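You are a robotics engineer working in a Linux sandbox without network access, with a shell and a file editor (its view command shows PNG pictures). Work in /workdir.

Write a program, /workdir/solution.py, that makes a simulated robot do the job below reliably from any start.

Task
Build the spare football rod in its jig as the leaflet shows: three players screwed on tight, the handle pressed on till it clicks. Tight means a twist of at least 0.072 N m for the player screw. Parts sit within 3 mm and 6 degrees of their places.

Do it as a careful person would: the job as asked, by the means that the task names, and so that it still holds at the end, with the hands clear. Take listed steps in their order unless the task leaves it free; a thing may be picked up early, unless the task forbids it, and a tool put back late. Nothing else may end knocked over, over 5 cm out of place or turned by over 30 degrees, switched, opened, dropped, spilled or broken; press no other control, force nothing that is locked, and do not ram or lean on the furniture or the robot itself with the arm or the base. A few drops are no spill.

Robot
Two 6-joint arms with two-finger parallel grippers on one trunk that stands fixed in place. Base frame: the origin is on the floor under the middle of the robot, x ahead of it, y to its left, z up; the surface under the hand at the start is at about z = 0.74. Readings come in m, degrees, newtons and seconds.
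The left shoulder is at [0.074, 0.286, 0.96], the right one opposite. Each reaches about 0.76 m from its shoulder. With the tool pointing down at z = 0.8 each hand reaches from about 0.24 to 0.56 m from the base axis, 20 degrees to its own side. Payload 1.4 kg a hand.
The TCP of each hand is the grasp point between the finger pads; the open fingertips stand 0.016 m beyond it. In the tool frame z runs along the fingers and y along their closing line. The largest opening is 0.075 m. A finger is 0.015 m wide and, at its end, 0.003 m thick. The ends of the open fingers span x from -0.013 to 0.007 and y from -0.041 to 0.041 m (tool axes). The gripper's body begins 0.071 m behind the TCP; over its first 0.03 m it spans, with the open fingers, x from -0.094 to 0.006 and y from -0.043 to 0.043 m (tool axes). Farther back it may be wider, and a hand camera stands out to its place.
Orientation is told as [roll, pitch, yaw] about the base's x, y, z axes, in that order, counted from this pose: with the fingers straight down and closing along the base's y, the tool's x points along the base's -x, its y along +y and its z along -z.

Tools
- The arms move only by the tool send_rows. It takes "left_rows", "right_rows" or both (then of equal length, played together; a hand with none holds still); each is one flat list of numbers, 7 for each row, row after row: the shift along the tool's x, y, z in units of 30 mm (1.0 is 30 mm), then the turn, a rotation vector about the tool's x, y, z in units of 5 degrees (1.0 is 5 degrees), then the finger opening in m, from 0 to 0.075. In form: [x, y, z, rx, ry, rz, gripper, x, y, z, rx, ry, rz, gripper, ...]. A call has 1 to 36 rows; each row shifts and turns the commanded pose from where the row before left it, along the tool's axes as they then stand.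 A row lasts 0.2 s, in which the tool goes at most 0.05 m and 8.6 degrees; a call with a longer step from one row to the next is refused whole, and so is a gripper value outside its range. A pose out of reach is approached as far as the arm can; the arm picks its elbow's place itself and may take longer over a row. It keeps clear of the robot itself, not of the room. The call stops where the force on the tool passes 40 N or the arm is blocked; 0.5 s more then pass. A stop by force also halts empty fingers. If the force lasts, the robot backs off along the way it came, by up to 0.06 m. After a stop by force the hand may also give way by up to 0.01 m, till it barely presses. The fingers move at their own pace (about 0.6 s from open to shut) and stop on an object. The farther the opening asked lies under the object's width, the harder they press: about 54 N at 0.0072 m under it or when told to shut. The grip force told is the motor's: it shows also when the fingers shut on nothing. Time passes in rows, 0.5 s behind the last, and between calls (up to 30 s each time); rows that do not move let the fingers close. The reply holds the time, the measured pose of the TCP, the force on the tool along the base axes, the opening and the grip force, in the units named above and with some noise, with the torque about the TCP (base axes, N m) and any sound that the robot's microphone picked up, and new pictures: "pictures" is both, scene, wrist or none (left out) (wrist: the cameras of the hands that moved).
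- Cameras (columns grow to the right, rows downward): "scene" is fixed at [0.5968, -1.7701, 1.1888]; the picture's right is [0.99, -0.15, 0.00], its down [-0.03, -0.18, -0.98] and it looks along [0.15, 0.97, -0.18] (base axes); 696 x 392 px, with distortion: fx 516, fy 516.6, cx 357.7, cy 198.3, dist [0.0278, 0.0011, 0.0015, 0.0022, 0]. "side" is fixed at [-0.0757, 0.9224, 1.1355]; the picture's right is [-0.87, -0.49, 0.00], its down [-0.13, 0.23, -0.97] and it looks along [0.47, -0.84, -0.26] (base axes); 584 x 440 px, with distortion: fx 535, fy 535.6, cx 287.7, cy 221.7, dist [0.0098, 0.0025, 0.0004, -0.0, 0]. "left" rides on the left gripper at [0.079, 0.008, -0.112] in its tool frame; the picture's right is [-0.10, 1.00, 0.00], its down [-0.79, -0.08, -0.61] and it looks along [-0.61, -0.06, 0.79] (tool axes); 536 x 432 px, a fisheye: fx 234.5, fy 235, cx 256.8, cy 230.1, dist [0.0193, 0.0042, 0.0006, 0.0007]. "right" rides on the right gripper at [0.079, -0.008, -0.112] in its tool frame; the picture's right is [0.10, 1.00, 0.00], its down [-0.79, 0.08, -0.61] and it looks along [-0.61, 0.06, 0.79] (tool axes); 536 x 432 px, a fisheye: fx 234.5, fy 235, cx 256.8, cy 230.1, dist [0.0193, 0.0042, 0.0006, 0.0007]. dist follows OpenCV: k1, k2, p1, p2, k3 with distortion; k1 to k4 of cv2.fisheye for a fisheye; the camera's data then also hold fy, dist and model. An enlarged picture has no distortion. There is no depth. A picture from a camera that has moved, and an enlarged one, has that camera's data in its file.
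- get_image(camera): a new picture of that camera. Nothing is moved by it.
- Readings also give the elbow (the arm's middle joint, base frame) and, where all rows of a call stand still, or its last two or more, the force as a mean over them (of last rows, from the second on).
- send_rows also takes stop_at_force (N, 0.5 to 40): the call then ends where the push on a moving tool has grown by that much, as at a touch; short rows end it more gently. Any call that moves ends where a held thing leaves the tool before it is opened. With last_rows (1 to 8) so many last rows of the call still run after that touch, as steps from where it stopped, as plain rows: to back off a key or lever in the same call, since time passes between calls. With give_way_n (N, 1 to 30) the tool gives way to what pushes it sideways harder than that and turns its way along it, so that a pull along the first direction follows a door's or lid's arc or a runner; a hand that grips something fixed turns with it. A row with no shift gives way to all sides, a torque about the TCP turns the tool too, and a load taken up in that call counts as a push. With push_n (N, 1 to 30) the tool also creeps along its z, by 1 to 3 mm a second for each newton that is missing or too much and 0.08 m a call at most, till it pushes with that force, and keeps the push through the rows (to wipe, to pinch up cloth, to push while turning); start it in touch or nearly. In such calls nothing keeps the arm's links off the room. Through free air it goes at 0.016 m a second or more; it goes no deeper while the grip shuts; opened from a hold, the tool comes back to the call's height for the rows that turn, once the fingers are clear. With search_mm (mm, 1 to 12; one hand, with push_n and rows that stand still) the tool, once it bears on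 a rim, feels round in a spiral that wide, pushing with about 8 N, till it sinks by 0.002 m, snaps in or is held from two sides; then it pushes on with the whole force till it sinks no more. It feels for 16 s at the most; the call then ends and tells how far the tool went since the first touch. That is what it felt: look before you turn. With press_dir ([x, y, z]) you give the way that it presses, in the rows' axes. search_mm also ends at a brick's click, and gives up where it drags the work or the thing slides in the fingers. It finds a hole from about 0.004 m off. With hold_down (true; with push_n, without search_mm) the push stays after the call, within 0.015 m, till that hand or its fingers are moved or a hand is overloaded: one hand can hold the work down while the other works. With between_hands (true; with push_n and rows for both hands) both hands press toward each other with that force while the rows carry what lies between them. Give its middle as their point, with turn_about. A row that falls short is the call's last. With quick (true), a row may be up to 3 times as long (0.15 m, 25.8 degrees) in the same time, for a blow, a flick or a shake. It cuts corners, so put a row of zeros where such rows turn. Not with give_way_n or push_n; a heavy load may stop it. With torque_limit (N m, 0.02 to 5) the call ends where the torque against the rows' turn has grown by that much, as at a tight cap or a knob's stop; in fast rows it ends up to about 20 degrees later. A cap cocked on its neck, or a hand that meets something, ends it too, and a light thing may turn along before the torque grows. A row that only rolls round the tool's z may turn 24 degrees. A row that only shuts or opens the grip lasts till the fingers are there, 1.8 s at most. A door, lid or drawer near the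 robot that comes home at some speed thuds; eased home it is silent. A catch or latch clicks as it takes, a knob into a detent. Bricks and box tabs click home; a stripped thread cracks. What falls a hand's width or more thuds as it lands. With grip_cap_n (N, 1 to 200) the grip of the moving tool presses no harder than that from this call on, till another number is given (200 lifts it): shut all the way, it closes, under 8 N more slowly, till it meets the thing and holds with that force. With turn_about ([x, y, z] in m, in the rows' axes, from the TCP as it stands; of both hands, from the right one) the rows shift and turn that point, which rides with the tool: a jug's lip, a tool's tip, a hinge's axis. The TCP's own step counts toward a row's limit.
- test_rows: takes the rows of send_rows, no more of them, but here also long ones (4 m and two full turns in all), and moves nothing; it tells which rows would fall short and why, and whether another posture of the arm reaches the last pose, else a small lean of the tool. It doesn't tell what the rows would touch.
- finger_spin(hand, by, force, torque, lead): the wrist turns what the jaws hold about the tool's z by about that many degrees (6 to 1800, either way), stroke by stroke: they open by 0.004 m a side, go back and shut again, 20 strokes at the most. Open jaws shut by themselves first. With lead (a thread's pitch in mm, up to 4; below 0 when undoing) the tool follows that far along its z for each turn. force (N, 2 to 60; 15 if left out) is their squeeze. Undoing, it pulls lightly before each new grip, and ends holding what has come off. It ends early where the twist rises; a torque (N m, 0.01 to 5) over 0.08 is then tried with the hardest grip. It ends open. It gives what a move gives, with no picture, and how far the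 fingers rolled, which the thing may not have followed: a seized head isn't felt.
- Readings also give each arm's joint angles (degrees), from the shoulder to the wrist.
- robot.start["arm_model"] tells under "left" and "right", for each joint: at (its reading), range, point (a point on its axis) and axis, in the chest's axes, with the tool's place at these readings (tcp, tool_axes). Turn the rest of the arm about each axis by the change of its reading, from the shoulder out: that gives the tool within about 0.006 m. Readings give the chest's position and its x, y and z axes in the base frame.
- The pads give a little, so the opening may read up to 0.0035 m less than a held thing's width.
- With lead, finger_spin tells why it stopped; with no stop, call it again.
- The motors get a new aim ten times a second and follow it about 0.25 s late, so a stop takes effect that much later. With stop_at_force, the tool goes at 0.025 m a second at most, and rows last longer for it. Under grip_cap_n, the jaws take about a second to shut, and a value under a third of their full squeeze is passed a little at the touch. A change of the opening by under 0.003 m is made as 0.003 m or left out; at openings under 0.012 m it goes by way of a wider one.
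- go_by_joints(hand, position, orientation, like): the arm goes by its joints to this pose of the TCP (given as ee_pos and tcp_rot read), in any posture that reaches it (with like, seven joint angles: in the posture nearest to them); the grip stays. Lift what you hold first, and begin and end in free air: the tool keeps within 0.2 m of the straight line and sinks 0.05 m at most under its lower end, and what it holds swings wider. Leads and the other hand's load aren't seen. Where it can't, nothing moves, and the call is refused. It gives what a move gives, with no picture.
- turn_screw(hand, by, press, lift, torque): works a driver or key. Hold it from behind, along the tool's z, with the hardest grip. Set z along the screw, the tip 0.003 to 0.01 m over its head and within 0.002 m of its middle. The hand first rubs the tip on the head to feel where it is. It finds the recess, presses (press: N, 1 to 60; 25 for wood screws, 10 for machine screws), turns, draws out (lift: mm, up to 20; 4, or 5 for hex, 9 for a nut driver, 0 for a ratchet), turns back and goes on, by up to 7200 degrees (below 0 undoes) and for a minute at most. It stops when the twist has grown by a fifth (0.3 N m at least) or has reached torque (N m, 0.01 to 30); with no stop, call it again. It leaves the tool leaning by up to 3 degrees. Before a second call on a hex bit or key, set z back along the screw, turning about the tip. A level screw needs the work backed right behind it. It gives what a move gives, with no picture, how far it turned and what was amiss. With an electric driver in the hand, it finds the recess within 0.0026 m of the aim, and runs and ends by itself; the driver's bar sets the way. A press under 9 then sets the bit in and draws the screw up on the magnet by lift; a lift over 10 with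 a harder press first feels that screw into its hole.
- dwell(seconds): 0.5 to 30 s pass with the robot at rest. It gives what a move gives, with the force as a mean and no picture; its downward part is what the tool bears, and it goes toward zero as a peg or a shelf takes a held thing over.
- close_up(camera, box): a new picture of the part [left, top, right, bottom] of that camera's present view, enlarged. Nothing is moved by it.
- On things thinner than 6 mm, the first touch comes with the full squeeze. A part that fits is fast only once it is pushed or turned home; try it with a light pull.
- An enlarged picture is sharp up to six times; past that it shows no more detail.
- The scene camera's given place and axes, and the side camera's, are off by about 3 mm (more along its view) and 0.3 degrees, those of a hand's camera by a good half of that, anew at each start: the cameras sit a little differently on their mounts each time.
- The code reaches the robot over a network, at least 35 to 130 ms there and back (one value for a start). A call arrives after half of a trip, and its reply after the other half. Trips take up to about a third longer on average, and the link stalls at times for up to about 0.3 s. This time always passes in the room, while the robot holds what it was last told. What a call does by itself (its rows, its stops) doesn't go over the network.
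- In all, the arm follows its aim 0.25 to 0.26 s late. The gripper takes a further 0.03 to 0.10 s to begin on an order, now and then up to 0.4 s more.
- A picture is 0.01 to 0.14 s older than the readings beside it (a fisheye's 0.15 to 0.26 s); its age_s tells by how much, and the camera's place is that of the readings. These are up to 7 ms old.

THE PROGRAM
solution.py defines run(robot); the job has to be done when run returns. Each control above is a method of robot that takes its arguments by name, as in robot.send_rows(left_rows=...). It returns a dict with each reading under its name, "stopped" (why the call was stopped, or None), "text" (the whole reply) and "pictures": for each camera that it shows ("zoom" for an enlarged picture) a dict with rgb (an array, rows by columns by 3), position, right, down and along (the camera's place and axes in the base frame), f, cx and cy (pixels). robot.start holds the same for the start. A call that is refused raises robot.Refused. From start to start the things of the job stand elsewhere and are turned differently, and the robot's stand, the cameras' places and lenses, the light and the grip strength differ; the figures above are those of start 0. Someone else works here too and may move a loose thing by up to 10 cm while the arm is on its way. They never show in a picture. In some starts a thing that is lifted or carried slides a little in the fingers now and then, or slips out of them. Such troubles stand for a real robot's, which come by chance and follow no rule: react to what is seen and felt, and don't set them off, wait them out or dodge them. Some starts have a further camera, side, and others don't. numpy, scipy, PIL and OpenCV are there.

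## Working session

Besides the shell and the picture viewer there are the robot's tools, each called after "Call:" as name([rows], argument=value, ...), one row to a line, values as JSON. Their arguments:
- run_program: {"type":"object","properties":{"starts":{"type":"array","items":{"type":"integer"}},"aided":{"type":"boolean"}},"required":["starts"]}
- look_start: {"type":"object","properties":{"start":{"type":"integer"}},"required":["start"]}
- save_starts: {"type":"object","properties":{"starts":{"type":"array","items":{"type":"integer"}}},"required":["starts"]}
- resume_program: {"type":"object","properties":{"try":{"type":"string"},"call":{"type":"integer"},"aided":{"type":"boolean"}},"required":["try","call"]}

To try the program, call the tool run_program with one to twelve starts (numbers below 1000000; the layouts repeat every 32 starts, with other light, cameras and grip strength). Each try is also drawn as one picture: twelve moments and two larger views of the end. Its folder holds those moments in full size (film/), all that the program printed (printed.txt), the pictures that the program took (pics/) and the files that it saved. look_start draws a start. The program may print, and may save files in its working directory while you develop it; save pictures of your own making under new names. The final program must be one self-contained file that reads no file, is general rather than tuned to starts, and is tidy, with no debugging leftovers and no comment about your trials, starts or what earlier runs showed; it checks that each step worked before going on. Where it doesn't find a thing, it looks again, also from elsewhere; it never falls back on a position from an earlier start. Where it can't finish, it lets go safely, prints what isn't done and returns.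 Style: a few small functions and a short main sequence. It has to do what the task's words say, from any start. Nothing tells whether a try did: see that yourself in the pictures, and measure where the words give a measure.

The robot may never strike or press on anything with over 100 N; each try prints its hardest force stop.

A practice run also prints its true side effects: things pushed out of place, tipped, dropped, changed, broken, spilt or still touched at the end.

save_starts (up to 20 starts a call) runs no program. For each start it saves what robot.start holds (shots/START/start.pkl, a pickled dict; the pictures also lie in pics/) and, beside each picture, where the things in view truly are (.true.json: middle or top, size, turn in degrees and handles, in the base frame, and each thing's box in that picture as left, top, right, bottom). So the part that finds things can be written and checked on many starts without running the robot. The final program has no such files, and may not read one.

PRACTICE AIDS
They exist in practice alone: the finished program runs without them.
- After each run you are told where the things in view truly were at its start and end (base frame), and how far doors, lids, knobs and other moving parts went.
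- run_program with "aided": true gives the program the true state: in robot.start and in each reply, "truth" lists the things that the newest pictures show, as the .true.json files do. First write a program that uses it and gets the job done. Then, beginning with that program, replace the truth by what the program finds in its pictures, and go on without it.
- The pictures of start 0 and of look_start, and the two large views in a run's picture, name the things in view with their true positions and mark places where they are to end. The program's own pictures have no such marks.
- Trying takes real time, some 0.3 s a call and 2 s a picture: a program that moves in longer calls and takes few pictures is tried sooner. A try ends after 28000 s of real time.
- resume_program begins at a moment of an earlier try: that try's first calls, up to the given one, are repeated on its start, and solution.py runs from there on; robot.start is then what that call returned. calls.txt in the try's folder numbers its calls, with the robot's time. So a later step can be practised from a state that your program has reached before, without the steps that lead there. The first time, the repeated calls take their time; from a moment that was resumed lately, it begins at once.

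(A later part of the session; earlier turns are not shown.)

```bash
cd /workdir && cat src/f_*.py
```

```text
# ---------------------------------------------------------------- finding things

def find_jig(arm, view):
    """Matches a plan of the board, light wood with dark nests, for each likely error of the camera's axes."""
    step, eye = 3 * MM, view.eye
    corner = np.array([-0.105, -0.25])
    x, y = np.meshgrid(np.arange(corner[0], 0.065, step), np.arange(corner[1], 0.305, step), indexing='ij')
    board = np.full(x.shape, 0.4, np.float32)
    for (low, high), shade in [(JIG.solids[-2], 1)] + [(solid, 0) for solid in JIG.dark]:
        board[(x > low[0] - MM) & (x < high[0] + MM) & (y > low[1] - MM) & (y < high[1] + MM)] = shade
    board -= cv2.GaussianBlur(board, (0, 0), 8)
    best = []
    for angles in itertools.product((-5, -2.5, 0, 2.5, 5), (-5, -2.5, 0, 2.5, 5), (-8, -4, 0, 4, 8)):
        view.eye = pose(Rotation.from_euler('xyz', angles, degrees=True).as_matrix() @ eye[:3, :3], eye[:3, 3])
        points, colour, seen = view.plan(corner - (0.15, 0.25), (0.2, 0.55), BOARD + 4 * MM, step)
        wood = np.log(np.maximum(colour[..., 0] - 0.5 * colour[..., 2], 0) + 20)
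        wood = (wood - cv2.GaussianBlur(wood * seen, (0, 0), 8) / (cv2.GaussianBlur(seen * np.float32(1), (0, 0), 8) + 1e-3)) * seen
        match = cv2.matchTemplate(wood.astype(np.float32), board, cv2.TM_CCOEFF_NORMED)
        off = np.linalg.norm(points[:match.shape[0], :match.shape[1], :2] - corner, axis=-1)
        match[off > 0.07 + 3 * arm.unsure[0, 0] ** 0.5] = -1
        place = points[np.unravel_index(match.argmax(), match.shape)][:2] - corner
        best.append((match.max(), eye @ inv(view.eye) @ shift(*place)))
    view.eye = eye
    return any(arm.fix(view, guess=guess, unsure=doubt(4, 1.5)) for _, guess in sorted(best, key=lambda b: -b[0])[:3])


def ramp(value, low, high):
    return np.clip((value - low) / (high - low), 0, 1)


def marks(view):
    """How blue, wooden, orange, red and rough each pixel is."""
    size = max(1.0, view.lens['f'] * -view.eye[2, 2] / (view.eye[2, 3] - TABLE) / 1900)
    log = np.log(cv2.GaussianBlur(view.rgb, (0, 0), 0.8 * size ** 0.5) + 12)
    warm, green, light = log[..., 0] - log[..., 2], log[..., 1] - (log[..., 0] + log[..., 2]) / 2, log.mean(-1)
    grey = (np.abs(warm) < 0.2) & (np.abs(green) < 0.1) & (light > np.median(light) - 0.4)
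    warm, green, light = (value - np.median(value[grey]) for value in (warm, green, light))
    rough = cv2.GaussianBlur(np.abs(light - cv2.GaussianBlur(light, (0, 0), 2 * size ** 0.5)), (0, 0), 1.5 * size)
    rough = ramp(rough - 2 * np.median(rough), 0.01 / size, 0.055 / size)
    red = ramp(-green, 0.15, 0.3)
    return dict(blue=ramp(-warm, 0.3, 0.55), wood=ramp(warm, 0.07, 0.16) * (1 - red), orange=ramp(warm, 0.45, 0.65) * (1 - red),
                red=red, rough=cv2.morphologyEx(rough, cv2.MORPH_CLOSE, np.ones((int(4 * size) | 1,) * 2)))


def lying(height, pitch=0):
    return shift(z=TABLE + height * MM) @ turn(Y, pitch)


# For each kind: how it lies on the table, the heights at which it is sought, and the patches
# (mark, from x, to x, half width, weight) of its look from above; later patches are painted over earlier ones.
HALF_LOOK = [('blue', -85, 30, 24, -0.7), ('blue', -22, 17, 15, 1), ('blue', -61, -37, 8, 1)]
LOOKS = {
    BACK: (lying(14), (11,), HALF_LOOK),
    FRONT: (lying(0), (11,), HALF_LOOK),
    HANDLE: (lying(15.5), (16,), [('orange', -62, 62, 27, -0.7), ('orange', -50, 50, 15, 1)]),
    SCREWDRIVER: (lying(15), (18,), [('red', -60, 65, 24, -0.3), ('red', -48, -26, 15, 1), ('red', 34, 54, 10, 1), ('rough', 62, 150, 3, 1)]),
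    SCREW_BLOCK: (lying(20), (20,), [('wood', -30, 30, 60, -0.4), ('wood', -20, 20, 50, 1), ('rough', -23, 23, 53, 3), ('rough', -17, 17, 47, 0)]),
    TOOL_BLOCK: (lying(70), (0, 70), [('wood', -62, 62, 45, -0.7), ('wood', -52, 52, 35, 1), ('red', -40, 52, 30, 1)]),
    RESTING_ROD: (lying(22), (22,), [('rough', -345, 285, 14, -0.5), ('rough', -330, 270, 8, 1), ('red', -285, -275, 8, 20)]),
    LEAFLET: (lying(0), (2,), [('rough', -14, 0, 210, -0.5), ('rough', -2, 3, 210, 1)]),
    SCREW: (shift(x=-15 * MM) @ lying(4.8, 4.35), (3.5,), [('rough', *patch) for patch in (
        (-21, 22, 11, -0.8), (-21, 22, 8, -0.5), (-21, 22, 6.5, -0.3), (-18, 19, 5, 0), (-29, -19, 5, -1), (20, 30, 5, -1),
        (-15, 16, 3.5, 1), (-15.5, -10, 5.5, 1))]),
}


def plan_of(views, mark, low, high, heights, step, hidden, floor=TABLE):
    """The mean of a mark over the views, as seen from above; what the `hidden` things cover is left out."""
    x, y = np.meshgrid(np.arange(low[0], high[0], step), np.arange(low[1], high[1], step), indexing='ij')
    total, weight = np.zeros(x.shape), np.full(x.shape, 0.01)
    for view in views:
        view.marks = view.marks or marks(view)
        bare = view.without(hidden, floor)
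        pixels = [view.project(np.stack([x, y, np.full(x.shape, floor + z * MM)], -1)) for z in heights]
        seen = np.all([bare.sees(p) for p in pixels], 0) / ((x - view.eye[0, 3]) ** 2 + (y - view.eye[1, 3]) ** 2 + 0.01) ** 2
        total += seen * np.min([sample(view.marks[mark], p) for p in pixels], 0)
        weight += seen
    return (total / weight * (x > NEAR[0]) * (y > NEAR[1]) * (y < FAR[1])).astype(np.float32)


def spot(views, shape, low, high, hidden=(), headings=range(0, 360, 8), step=1.5 * MM, count=1, floor=TABLE):
    """The likeliest places of a thing that lies on the floor between two corners, with their scores (1 is a full match)."""
    origin, heights, patches = LOOKS[shape]
    corners = np.array([(x, y, 0) for _, a, b, w, _ in patches for x in (a, b) for y in (w, -w)]) * MM
    reach = np.ceil(np.abs(apply(turn(Z, list(headings)), corners)).max((0, 1))[:2] / step).astype(int)
    plans = {mark: plan_of(views, mark, low - reach * step, high + reach * step, heights, step, hidden, floor) for mark in {p[0] for p in patches}}
    cells = np.stack(np.meshgrid(*(np.arange(-n, n + 1) * step / MM for n in reach), indexing='ij'), -1)
    best = way = -1.0
    for angle in headings:
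        x, y = np.moveaxis(cells @ turn(Z, angle)[:2, :2], -1, 0)
        paint = {mark: np.zeros(x.shape, np.float32) for mark in plans}
        for mark, a, b, w, weight in patches:
            paint[mark] += (weight - paint[mark]) * np.clip(0.5 + np.minimum(np.minimum(x - a, b - x), w - np.abs(y)) * MM / step, 0, 1)
        score = sum(cv2.matchTemplate(plans[mark], paint[mark], cv2.TM_CCORR) for mark in plans) / sum(p[p > 0].sum() for p in paint.values())
        way, best = np.where(score > best, angle, way), np.maximum(score, best)
    found = []
    for _ in range(count):
        cell = np.unravel_index(best.argmax(), best.shape)
        place = shift(*(low + np.array(cell) * step), floor - TABLE) @ turn(Z, way[cell])
        found.append((best[cell], place @ origin))
        cv2.fillConvexPoly(best, cv2.convexHull(((apply(place, corners)[:, 1::-1] - low[::-1]) / step).astype(np.int32)), -1)
    return found


def calibrate(bench):
    """Finds the jig, and lets each arm learn its errors from several views of it."""
    left, right = bench.arms
    if not find_jig(left, left.look()):
        raise Trouble('the jig was not found')
    right.error[BASE] = left.error[BASE] + np.subtract(SHOULDERS['right'], SHOULDERS['left'])
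    right.unsure[BASE, BASE] = left.unsure[BASE, BASE] + np.eye(3) * 0.006 ** 2
    find_jig(right, right.look())
    for arm in bench.arms:
        arm.find_fingers()
        for y, side in ((0.19, ABOVE), (0.05, RIGHT), (0.15, LEFT), (0.1, ABOVE)):
            bench.look_at(np.array([-0.02, arm.side * y, BOARD]), 0.22, 0.12, side, [arm])
        arm.find_fingers()


def refine(bench, view, thing, unsure):
    """Fits a thing's outline near where it is thought to be; says whether it is there."""
    T, share, _ = fit(view, thing.shape, thing.T, unsure, bench.but(thing, bench.unseen))
    note('refine', view, thing, T, share)
    if share > 0.5:
        thing.T = T
    return share > 0.5


def shows_bore(bench, view, handle, T):
    """Whether the end that a handle at T turns to x has the bore, which is shaded unevenly; None if that end does not show."""
    face = apply(T, 50 * MM * X + np.arange(1, 10)[:, None, None] * MM * turn(X, np.arange(0, 360, 10.0))[:, :3, 1])
    pixels = view.project(face)
    if unit(view.eye[:3, 3] - face[0, 0]) @ T[:3, 0] > 0.3 and view.without(bench.but(handle, bench.unseen)).sees(pixels).all():
        light = np.log(sample(cv2.GaussianBlur(view.rgb, (0, 0), 1), pixels).mean(-1) + 12)
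        note('bore', np.ptp(np.percentile(light, (8, 92))))
        return bool(np.ptp(np.percentile(light, (8, 92))) > 0.3)


def find_bore(bench, handle):
    """Looks at an end of the handle to learn which way round it lies; if neither shows, the way to the rod will tell."""
    for side, way in itertools.product((ABOVE, LEFT, RIGHT, NEARSIDE), (0, 180)):
        with contextlib.suppress(Trouble):
            view = bench.look_at(apply(handle.T @ turn(Z, way), 0.09 * X), 0.17, 0.07, side)
            found = refine(bench, view, handle, doubt((3, 3, 1.5), (10, 1, 3)))
            bore = shows_bore(bench, view, handle, handle.T @ turn(Z, way)) if found else None
            if bore is not None:
                handle.T = handle.T @ turn(Z, way + 180 * (not bore))
                return


def find_near(bench, view, thing, radius, turned=180, others=()):
    """Seeks a thing within the radius of where it was, on the table or on the board; gives its score, or 0 if it is not there."""
    place, small, hidden = thing.T @ inv(LOOKS[thing.shape][0]), thing.shape is SCREW, bench.but(thing, bench.unseen) + list(others)
    floors = [(TABLE, NEAR - 0.01, FAR), (BOARD, BOARD_NEAR, BOARD_FAR)][::-1 if place[2, 3] > 0.02 else 1]
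    for floor, low, high in floors[:1 if radius < 0.05 else 2]:
        low, high = np.maximum(place[:2, 3] - radius, low), np.minimum(place[:2, 3] + radius, high)
        headings = heading(place) + np.arange(-turned, turned + 1, 4 if small else 8)
        if (high > low + 2 * MM).all():
            (score, T), = spot([view], thing.shape, low, high, hidden, headings, (0.5 if small else 1.5) * MM, 1, floor)
            note('near', view, thing, T, score)
            if score > (0.5 if turned > 90 else 0.4):
                thing.T = T @ turn(Z, 180 * (thing.shape is HANDLE and T[:3, 0] @ thing.T[:3, 0] < 0))
                return score * (small or refine(bench, view, thing, doubt((3, 3, 1.5), (10 if thing.shape is HANDLE else 1, 1, 5))))
    return 0


def find_halves(bench, views):
    """A front has a light stripe where a back is blue."""
    for score, T in spot(views, BACK, NEAR, FAR, bench.things, count=6):
        stripe = apply(T, -16 * MM * X)[:2]
        front = plan_of(views, 'blue', stripe - 2 * MM, stripe + 3 * MM, (13,), MM, ()).mean() < 0.75
        shape, T = (FRONT, T @ shift(z=-14 * MM)) if front else (BACK, T)
        if score > 0.45 and bench.lacks(shape):
            bench.add(shape, T)


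def find_block(bench, views, shape):
    """Of the places that look like a block, takes the one where most of its outline shows in the three best views."""
    found = []
    for headings in ((0,), (90,), range(0, 180, 3)):
        for _, T in spot(views, shape, NEAR, FAR, bench.things, headings, count=3):
            best = sorted(views, key=lambda view: len(outline(view, shape, T, bench.things)[0]))[-3:]
            fits = [fit(view, shape, T, doubt((10, 10, 1), (0.5, 0.5, 5)), bench.things)[:2] for view in best]
            found.append((np.mean([share for _, share in fits]), max(fits[::-1], key=lambda f: f[1])[0]))
    share, T = max(found, key=lambda f: f[0])
    note('block', place_text(T), share)
    if share > 0.75 - 0.1 * bench.surveys:
        bench.add(shape, T)


def find_fixtures(bench, views):
    """Finds the rod in its rest, the leaflet behind it, and the tools' blocks."""
    if bench.lacks(LEAFLET):
        (_, T), = spot(views, RESTING_ROD, np.array([0.05, -0.15]), np.array([0.25, 0.25]), bench.things, np.arange(75, 105, 0.5))
        bench.add(RESTING_ROD, T)
        (_, T), = spot(views, LEAFLET, np.array([T[0, 3] + 0.03, -0.16]), np.array([0.3, 0.1]), bench.things, range(-16, 17))
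        bench.add(LEAFLET, T)
    for shape in filter(bench.lacks, (TOOL_BLOCK, SCREW_BLOCK)):
        find_block(bench, views, shape)


def find_screws(bench, views):
    """Looks closely at each place that may hold a screw, and keeps the likeliest; one that gave trouble counts for less."""
    wanted, found = 3 - len(bench.all(SCREW)), []
    for rough, T in spot(views, SCREW, NEAR, FAR, bench.things, step=MM, count=8):
        screw = Thing(SCREW, T)
        if rough > 0.25 and sum(score > 0.7 for score, _ in found) < wanted:
            with contextlib.suppress(Trouble):
                view = bench.look_at(apply(T, 15 * MM * X), 0.2, 0.055)
                score = find_near(bench, view, screw, 0.02, others=[other for _, other in found])
                found += [(score - 0.3 * any(apart(screw.T, place)[0] < 0.03 for place in bench.doubtful), screw)] if score else []
    bench.things += [screw for _, screw in sorted(found, key=lambda f: -f[0])[:wanted]]


def find_on_board(bench):
    """Looks the jig's board over for parts that have fallen on it."""
    for y in NESTS:
        view = bench.look_at(np.array([-0.02, y, BOARD]), 0.25, 0.12, bench.sides[0])
        for shape in filter(bench.lacks, (BACK, FRONT, HANDLE, SCREW)):
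            thing = Thing(shape, shift(-0.02, y, BOARD - TABLE) @ LOOKS[shape][0])
            if find_near(bench, view, thing, 0.11):
                bench.things.append(thing)


def survey(bench):
    """Looks the table over, each time from another side, and adds what it shows beyond the things that are known."""
    tiles = ((-.16, -.55), (.02, -.58), (.06, -.45), (-.16, -.35), (-.02, -.33), (.15, -.35), (.15, -.15), (-.16, -.15),
             (-.16, .05), (.15, .05), (.15, .25), (-.16, .25), (-.16, .42), (.06, .42))
    views = [bench.look_at(np.array([x, y, TABLE]), 0.3, 0.125, bench.sides[0]) for x, y in tiles]
    bench.sides, bench.surveys = bench.sides[1:] + bench.sides[:1], bench.surveys + 1
    bench.things = bench.but(bench.unseen)
    find_halves(bench, views)
    for shape in filter(bench.lacks, (HANDLE, SCREWDRIVER)):
        (score, T), = spot(views, shape, NEAR, FAR, bench.things, range(0, 360, 3))
        if score > 0.5:
            bench.add(shape, T)
    find_fixtures(bench, views)
    if bench.lacks(TOOL_BLOCK) or bench.lacks(SCREW_BLOCK):
        bench.things.append(bench.unseen)
        raise Trouble("the tools' blocks were not found")
    find_screws(bench, views)
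```

```bash
cd /workdir && cat src/g_*.py
```

```text
# ---------------------------------------------------------------- taking things and putting them down

HOVER, PUSH = 40 * MM, 35 * MM


class Grips:
    """Ways to hold a thing: the tool's `poses` in the thing's frame, the same once the jaws have `shut`, the `widths`
    between the pads, the `openings` on the way in and what each `costs`. Only the `fine` ones serve to build with."""

    def __init__(self, shape, *families):
        low, high = np.swapaxes(shape.solids, 0, 1) + [[[-MM]], [[MM]]]
        rows = [row for row in itertools.chain(*families)
                for points in [apply(row[0], np.vstack([finger(side, row[3], BLADE) for side in (1, -1)]))[:, None]]
                if not ((points > low) & (points < high)).all(-1).any()]
        self.poses, self.shut, self.widths, self.openings, self.costs, self.fine = map(np.array, zip(*rows))


def flat_grips(x, low, width, yaws, skews, tilts, leans, fine):
    """Grips across a thing at x that keep the fingertips over the height `low`."""
    for yaw, skew, tilt, lean, gap in itertools.product(yaws, skews, tilts, leans, (16, 8)):
        sine, cosine = np.abs(np.sin(np.radians([skew, tilt, lean]))), np.cos(np.radians(skew))
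        opening = (width + gap + 16 * sine[0]) / cosine + 12 * sine[2]
        tip = np.array([x, 0, low + 6 * sine[1] + opening / 2 * sine[2]]) * MM
        cost = abs(tilt - tilts[0]) / 10 + abs(lean) / 3 + abs(skew) / 5 + (gap < 10) * 2 + (not fine) * 2
        yield hand_at(tip, yaw + skew, tilt, lean), hand_at(tip, yaw, tilt, lean), width * MM, min(opening, 75) * MM, cost, fine


def half_grips(shape, low, tips, *more):
    tilts, skews = (5, -20, -10, 0, 10, 15, 20, 25, 30, 35, 40, 45), (0, 15, -15, 30, -30)
    return Grips(shape, flat_grips(-17, tips, 30, (0, 180), (0,), tilts, (0,), True),
                 flat_grips(-16, low + 2, 30, (0, 180), skews, tilts, (0, 10, -10), False),
                 flat_grips(-50, low + 1.5, 15.7, (0, 180), skews, tilts, (0, 10, -10), False),
                 *(flat_grips(*family, (90, -90), (0,), tilts, (0,), False) for family in more))


def rod_grips():
    for tilt, lean, depth in itertools.product((0, -10, 10, 20), range(-50, 51, 5), (8, 6.5, 5)):
        T = hand_at(-36 * MM * X, 180, tilt, lean) @ shift(z=depth * MM)
        yield T, T, 16 * MM, 24 * MM, abs(lean) / 15 + abs(tilt) / 10 - depth / 2 + 4, True


def handle_grips():
    tilts = (0, -10, 10, 20, 30)
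    return Grips(HANDLE, *(flat_grips(x, -9, 31, (180,), (0,), (20, 15, 25, 10), (0,), True) for x in (18, 8)),
                 *(flat_grips(x, -9, 31, (0, 180), (0, 15, -15), tilts, (0,), False) for x in (0, -25, 25)))


def screw_grips():
    """To build with, a screw is held by its head, with its tip toward the camera and the hand leaning away from it."""
    flat = inv(lying(4.8, 4.35)) @ shift(z=TABLE)
    for tilt, gap in itertools.product((-22, -27, -16, -10, -5), (12, 7)):
        T = flat @ hand_at(2 * MM * X, 180, tilt) @ shift(x=6 * MM)
        yield T, T, 9 * MM, (9 + gap) * MM, abs(tilt + 22) / 4 + (gap < 10) * 2, True
    tilts = (0, -20, -10, 10, 20, 25, 30, 35, 40, 45)
    for x, width, yaws, skews, leans in ((5, 9, (0, 180), (0, 15, -15, 30, -30), (0, 10, -10)), (15.5, 31, (90, -90), (0,), (0,))):
        for T, _, *rest in flat_grips(x, 0, width, yaws, skews, tilts, leans, False):
            T = flat @ pose(p=(1.6 + 9.7 * T[2, 0]) * MM * unit(T[:3, 0] * (1, 1, 0))) @ T
            yield (T, T, *rest)


GRIPS = {BACK: half_grips(BACK, -14, -6, (22, -6, 28)), FRONT: half_grips(FRONT, 0, 5, (-2.5, 11, 39)),
         RESTING_ROD: Grips(RESTING_ROD, rod_grips()), SCREW: Grips(SCREW, screw_grips()), HANDLE: handle_grips()}
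GRIPS[ROD] = GRIPS[RESTING_ROD]


def strain(arm, relief, tools, openings):
    """What it costs an arm to come down to each of these poses; infinite where it cannot."""
    q, above = arm.joints(tools), arm.joints(pose(p=HOVER * upward(tools)) @ tools)
    openings = np.broadcast_to(openings, tools.shape[:-2])
    cost = np.maximum(12 - np.minimum(spare(q), spare(above)), 0) / 2
    fine = (cost < 4.5) & arm.reaches(above)
    fine[fine] = relief.admits(arm, q[fine], openings[fine], relief.tight)
    cost[fine] += 5 * ~relief.admits(arm, q[fine], openings[fine], relief.easy)
    return np.where(fine, cost, np.inf)


def free_places(thing, relief):
    """Places on the table, at any heading, where the thing would lie well clear of all else."""
    x, y, yaw = np.meshgrid(np.arange(NEAR[0] + 0.03, 0.1, 0.025), np.arange(NEAR[1] + 0.1, FAR[1] - 0.08, 0.03), np.arange(0, 360, 30.0))
    places = (shift(x, y) @ turn(Z, yaw) @ LOOKS[thing.shape][0]).reshape(-1, 4, 4)
    points = apply(places, thing.skin()[::5]) * (1, 1, 0) + (TABLE + 7 * MM) * Z
    clear = np.all([relief.room(relief.wide, points + step) > 0 for step in round_about(0, 0.008)], 0)
    return places[clear & (points[..., 0].min(-1) > NEAR[0] + 0.012)]


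def plan(bench, thing, goals, later=()):
    """Chooses a thing's next move: to one of its goals, or else to a place on the table from which it can be taken
    to one. `later` are things that will be in the way by then. Gives the cost, arm, grip, place and whether it is a goal."""
    grips, now, then = GRIPS[thing.shape], Relief(bench.but(thing)), Relief(bench.but(thing) + list(later))
    arms, fine = bench.arms, np.flatnonzero(grips.fine)
    costs = grips.costs + 2 * thing.troubles * bench.rng.random(len(grips.costs))
    failed = sum(12 * (apart(thing.T @ grips.poses, tool)[1] < 18) for tool in thing.shunned)
    take = np.array([strain(arm, now, thing.T @ grips.poses, grips.openings) + costs + failed for arm in arms])
    give = np.full(take.shape + (len(goals),), np.inf)
    for k, arm in enumerate(arms):
        give[k, fine] = strain(arm, then, goals @ grips.poses[fine, None], grips.openings[fine, None])
    direct = take[..., None] + give + (np.inf if later else 0)
    k, n, goal = np.unravel_index(direct.argmin(), direct.shape)
    best = direct.min(), arms[k], n, goals[goal], True
    if best[0] > 12 and thing.shape not in (ROD, RESTING_ROD):
        places = free_places(thing, then)
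        way = 10 * (apart(places, thing.T)[0] + apart(places, goals[0])[0])
        places, way = places[np.argsort(way)[:900]], np.sort(way)[:900]
        legs = []
        for leg in (take, give.min(-1) + costs):
            pairs = [(k, n) for k in (0, 1) for n in np.argsort(leg[k])[:8] if np.isfinite(leg[k, n])]
            legs.append((pairs, np.array([strain(arms[k], then, places @ grips.shut[n], grips.openings[n]) + leg[k, n] for k, n in pairs])))
        (pairs, first), (_, second) = legs
        if len(first) and len(second):
            total = first + second.min(0) + way + 4
            pair, place = np.unravel_index(total.argmin(), total.shape)
            if total.min() < best[0]:
                best = total.min(), arms[pairs[pair][0]], pairs[pair][1], places[place], False
    return best


def handiest(bench, shape, goals):
    """The loose thing of a kind that lies in the way at its goal, or else is the easiest to bring there.
    One that gave much trouble on the table is sought afresh."""
    doubtful = [thing for thing in bench.loose(shape) if thing.troubles > 2 and thing.T[2, 3] < -0.02]
    bench.things, bench.doubtful = bench.but(*doubtful), bench.doubtful + [thing.T for thing in doubtful]
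    for look in (survey, find_on_board):
        if not bench.loose(shape):
            look(bench)
    if not bench.loose(shape):
        raise Trouble('the part was not found')
    away = {thing: apart(thing.T, goals[0])[0] for thing in bench.loose(shape)}
    return min(away, key=lambda thing: (away[thing] > 0.045, plan(bench, thing, goals)[0] + 10 * away[thing] + 3 * thing.troubles))


def is_there(bench, view, thing, radius, turned=180):
    """Finds a thing at or near its old place; one that lies on the jig may lie aslant."""
    if thing.shape in (ROD, RESTING_ROD):
        return refine(bench, view, thing, doubt((2, 2, 0.5), (0.2, 0.1, 0.2)))
    doubts = [doubt((3, 3, 1.5), (1, 1, 3))] + [doubt((6, 10, 4), (6, 4, 6))] * bool(thing.T[2, 3] > -0.01)
    near = thing.shape is not SCREW and any(refine(bench, view, thing, unsure) for unsure in doubts)
    return near or find_near(bench, view, thing, radius, turned)


def seek(bench, thing):
    """Looks where a thing lies now: at its old place, and round it from other sides."""
    before = thing.T
    for radius, side in ((0.02, ABOVE), (0.11, ABOVE), (0.11, RIGHT), (0.11, LEFT), (0.11, NEARSIDE)):
        middle = apply(thing.T, thing.skin().mean(0))
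        view = bench.look_at(middle, 0.2 + radius, (0.05 if thing.shape is SCREW else 0.1) + radius / 2, side)
        if is_there(bench, view, thing, radius):
            if apart(before, thing.T)[0] > 0.02:
                thing.shunned = []
            for block in bench.all(SCREW_BLOCK) + bench.all(TOOL_BLOCK):
                if apart(block.T, thing.T)[0] < 0.15:
                    refine(bench, view, block, doubt((4, 4, 0.5), (0.2, 0.2, 0.5)))
            return find_bore(bench, thing) if thing.shape is HANDLE else None
    bench.things.remove(thing)
    raise Trouble('it is not where it was')


def around(thing):
    return np.vstack(thing.boxes())


def check_hold(bench, arm, points, unsure):
    """Sees how the held thing sits in the hand; gives the view."""
    view = arm.look(points)
    whole = View(view.lens, view.eye) if arm.held.shape is SCREW else view
    if not any(refine(bench, whole, arm.held, unsure * size ** 2) for size in (1, 4)):
        raise Trouble('it does not sit right in the hand')
    arm.hold = inv(arm.tool) @ arm.held.T
    return view


def sliding(arm):
    """How a thing may slide and turn between the pads."""
    between_pads = carried(shift(z=-0.01) @ arm.hold)
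    return between_pads @ doubt((1.5, 0.5, 1.5), (1, 3, 1)) @ between_pads.T


def reach_for(bench, arm, thing, n):
    """Brings the open fingers round a thing, for its nth grip, looking twice on the way."""
    grips, small = GRIPS[thing.shape], thing.shape is SCREW
    grip, up, planned = grips.poses[n], upward(thing.T @ grips.poses[n]), thing.T
    bench.travel(arm, arm.joints(pose(p=HOVER * up) @ thing.T @ grip))
    arm.wide = grips.openings[n]
    arm.grip(arm.wide)
    for lift in (16 * MM, 0):
        view = arm.look(around(thing), 20)
        hidden = small and view.without(bench.but(thing)).sees(view.project(around(thing))).mean() < 0.7
        if hidden or not is_there(bench, view, thing, 0.012, 24):
            if not hidden and thing.shape not in (ROD, RESTING_ROD):
                raise Trouble('it is not where it was')
            bench.fix(arm, view)
        if np.greater(apart(planned, thing.T), (0.013, 15)).any():
            thing.shunned = []
            raise Trouble('it has moved')
        arm.land(pose(p=lift * up) @ thing.T @ grip, (3 if lift else 1.3) * MM, small and not lift)
    note('grip', arm, thing, grip)
    if apart(arm.tool, thing.T @ grip)[0] > 7 * MM:
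        raise Trouble('the hand does not get down to it')


def take(bench, arm, thing, n):
    """Shuts the hand on a thing that lies there, with its nth grip."""
    grips = GRIPS[thing.shape]
    grip, (under, over) = grips.poses[n], (3.7, 2) if grips.fine[n] else (6.5, 12)
    thing.shunned.append(thing.T @ grip)
    reach_for(bench, arm, thing, n)
    if thing.shape is SCREW:
        thing.T = shift(z=apply(arm.tool, TIP * Z)[2] - apply(thing.T @ grip, TIP * Z)[2]) @ thing.T
    off = untwist(inv(thing.T @ grip) @ arm.tool) * (1, 0, 1, 0, 1, 0)
    arm.grip(0)
    note('width', arm.width)
    if not -under * MM < arm.width - grips.widths[n] < over * MM:
        raise Trouble('the fingers did not shut on it')
    arm.held, arm.hold, thing.shunned = thing, inv(grips.shut[n] @ twist(off)), []
    arm.carry()


def lift(bench, arm):
    """Lifts the held thing off the table, drawing it out first if something stands over it."""
    relief, skin = Relief(bench.but(arm.held)), apply(arm.held.T, arm.held.skin())
    steps = np.vstack([np.zeros(3)] + [size * turn(Z, np.arange(0, 360, 45))[:, :3, 0] for size in (0.005, 0.01, 0.02)])
    aside = steps[np.argmax(relief.room(relief.easy, skin + steps[:, None] + 8 * MM * Z) > 0)]
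    if aside.any():
        arm.glide(pose(p=aside + MM * Z) @ arm.tool, step=0.003)
    arm.rise(HOVER * Z)


def let_go(arm, place=None):
    """Opens the hand and takes it clear; what it held then lies at `place`."""
    if place is not None:
        arm.held.T = place
    arm.held = None
    arm.send([arm.aim] * 3, arm.wide, load=np.zeros((2, 3)))
    if arm.tool[2, 3] < 0.045:
        arm.rise(HOVER * upward(arm.tool), step=0.006)


def lay(bench, arm, place):
    """Lays the held thing on the table."""
    bench.travel(arm, arm.joints(shift(z=HOVER) @ place @ inv(arm.hold)))
    arm.glide(shift(z=-1.5 * MM) @ place @ inv(arm.hold), step=0.004)
    let_go(arm, place)


def plan_push(bench, thing):
    """Chooses how the flat of the shut fingers can push a thing to where more grips get at it: the arm, its first pose and the way."""
    relief, crowded, skin, grips = Relief(bench.but(thing)), Relief(bench.things), apply(thing.T, thing.skin()), GRIPS[thing.shape]
    middle, best = skin.mean(0) * (1, 1, 0) + (TABLE + 3 * MM) * Z, [(np.inf,)]
    yaw, tilt, lean = (a.ravel() for a in np.meshgrid((80, 90, 100, 260, 270, 280), np.arange(-25, 46, 5.0), np.arange(-35, 36, 5.0)))
    for arm, face, off in itertools.product(bench.arms, heading(thing.T) + np.arange(0, 360, 90), (0, 20, -20)):
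        ahead, way = turn(Z, [face, face + off])[:, :3, 0]
        if relief.room(relief.easy, skin + np.linspace(0.3, 1.1, 5)[:, None, None] * PUSH * way + 4 * MM * Z).min() > 0:
            starts = hand_at(middle + ahead * (((skin - middle) @ ahead).min() - 9 * MM), face + yaw, tilt, lean)
            cost = strain(arm, crowded, starts, 0) + (np.abs(tilt) + 2 * np.abs(lean) + np.abs(yaw % 180 - 90) + abs(off)) / 10
            for part in (0.3, 0.6, 1.2):
                cost[cost < np.inf] += strain(arm, relief, pose(p=part * PUSH * way) @ starts[cost < np.inf], 0) / 3
            gained = np.isfinite(strain(arm, relief, pose(p=PUSH * way) @ thing.T @ grips.poses, grips.openings)).sum()
            best.append((cost.min() - 3 * np.log(gained + 0.1) + 2 * bench.rng.random(), arm, starts[cost.argmin()], way))
    cost, *push = min(best, key=lambda b: b[0])
    if np.isinf(cost):
        raise Trouble('no hand gets at it')
    return push


def push_out(bench, thing):
    """Pushes a thing that no grip gets at out into the open."""
    arm, start, way = plan_push(bench, thing)
    note('PUSH OUT', arm.hand, place_text(thing.T), place_text(start @ inv(pose(DOWN))), way)
    arm.wide, start = 0, inv(thing.T) @ start
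    arm.grip(0)
    bench.travel(arm, arm.joints(pose(p=HOVER * upward(thing.T @ start)) @ thing.T @ start))
    is_there(bench, arm.look(around(thing), 20), thing, 0.012, 24)
    start = thing.T @ start
    arm.land(pose(p=16 * MM * upward(start)) @ start, 3 * MM)
    arm.land(start, 3 * MM, touch=True)
    arm.glide(pose(p=1.25 * PUSH * way - 4 * MM * Z) @ start, step=0.003)
    thing.T, thing.shunned = pose(p=PUSH * way) @ thing.T, []
    let_go(arm)


def move(bench, thing, goals, later=()):
    """Takes a thing up. If the hand can then bring it to one of its goals, gives that arm and goal; else lays it handier."""
    seek(bench, thing)
    cost, arm, n, place, direct = plan(bench, thing, goals, later)
    if np.isinf(cost):
        return push_out(bench, thing)
    note('plan', arm, thing, n, place, direct, cost)
    take(bench, arm, thing, n)
    lift(bench, arm)
    return (arm, place) if direct else lay(bench, arm, place)


def fetch(bench, shape, goals):
    """Brings a loose thing of a kind into a hand that can take it to one of its goals; gives that arm and goal."""
    thing = bench.busy = handiest(bench, shape, goals)
    for _ in range(5):
        taken = move(bench, thing, goals)
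        if taken:
            return taken
    raise Trouble('it could not be taken')


def put_aside(bench, arm):
    """Lays the held thing on a free place, as flat and as low as the hand's hold on it allows."""
    thing, relief, ways = arm.held, Relief(bench.but(arm.held)), []
    places = free_places(thing, relief)
    places = places[np.argsort(apart(places, thing.T)[0])[:1500]]
    for pitch, gap in ((0, 0), (0, 5), (20, 3), (40, 3), (60, 3), (-20, 3), (0, 12)):
        tilted = places @ turn(Y, pitch)
        tilted = shift(z=TABLE + gap * MM - apply(tilted[0], thing.skin())[:, 2].min()) @ tilted
        cost = strain(arm, relief, tilted @ inv(arm.hold), arm.wide) + 20 * apart(places, thing.T)[0] + bench.rng.random(len(places))
        ways.append((cost.min() + abs(pitch) / 3 + gap, tilted[cost.argmin()], places[cost.argmin()]))
    cost, tilted, place = min(ways, key=lambda way: way[0])
    if np.isinf(cost):
        raise Trouble('no place was found to lay it down')
    lay(bench, arm, tilted)
    thing.T = place


def free_hands(bench):
    """Lays down what a hand still holds, and takes the hands clear."""
    for arm in bench.arms:
        thing = arm.held
        if thing and arm.width < 2 * MM:
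            let_go(arm, shift(*thing.T[:2, 3]) @ turn(Z, heading(thing.T)) @ LOOKS.get(thing.shape, [np.eye(4)])[0])
        elif thing and thing.shape is ROD:
            lay(bench, arm, bench.all(ROD_REST)[0].T)
        elif thing:
            if thing.T[2, 3] < 0.05:
                lift(bench, arm)
            put_aside(bench, arm)
        elif not arm.parked:
            let_go(arm)
```

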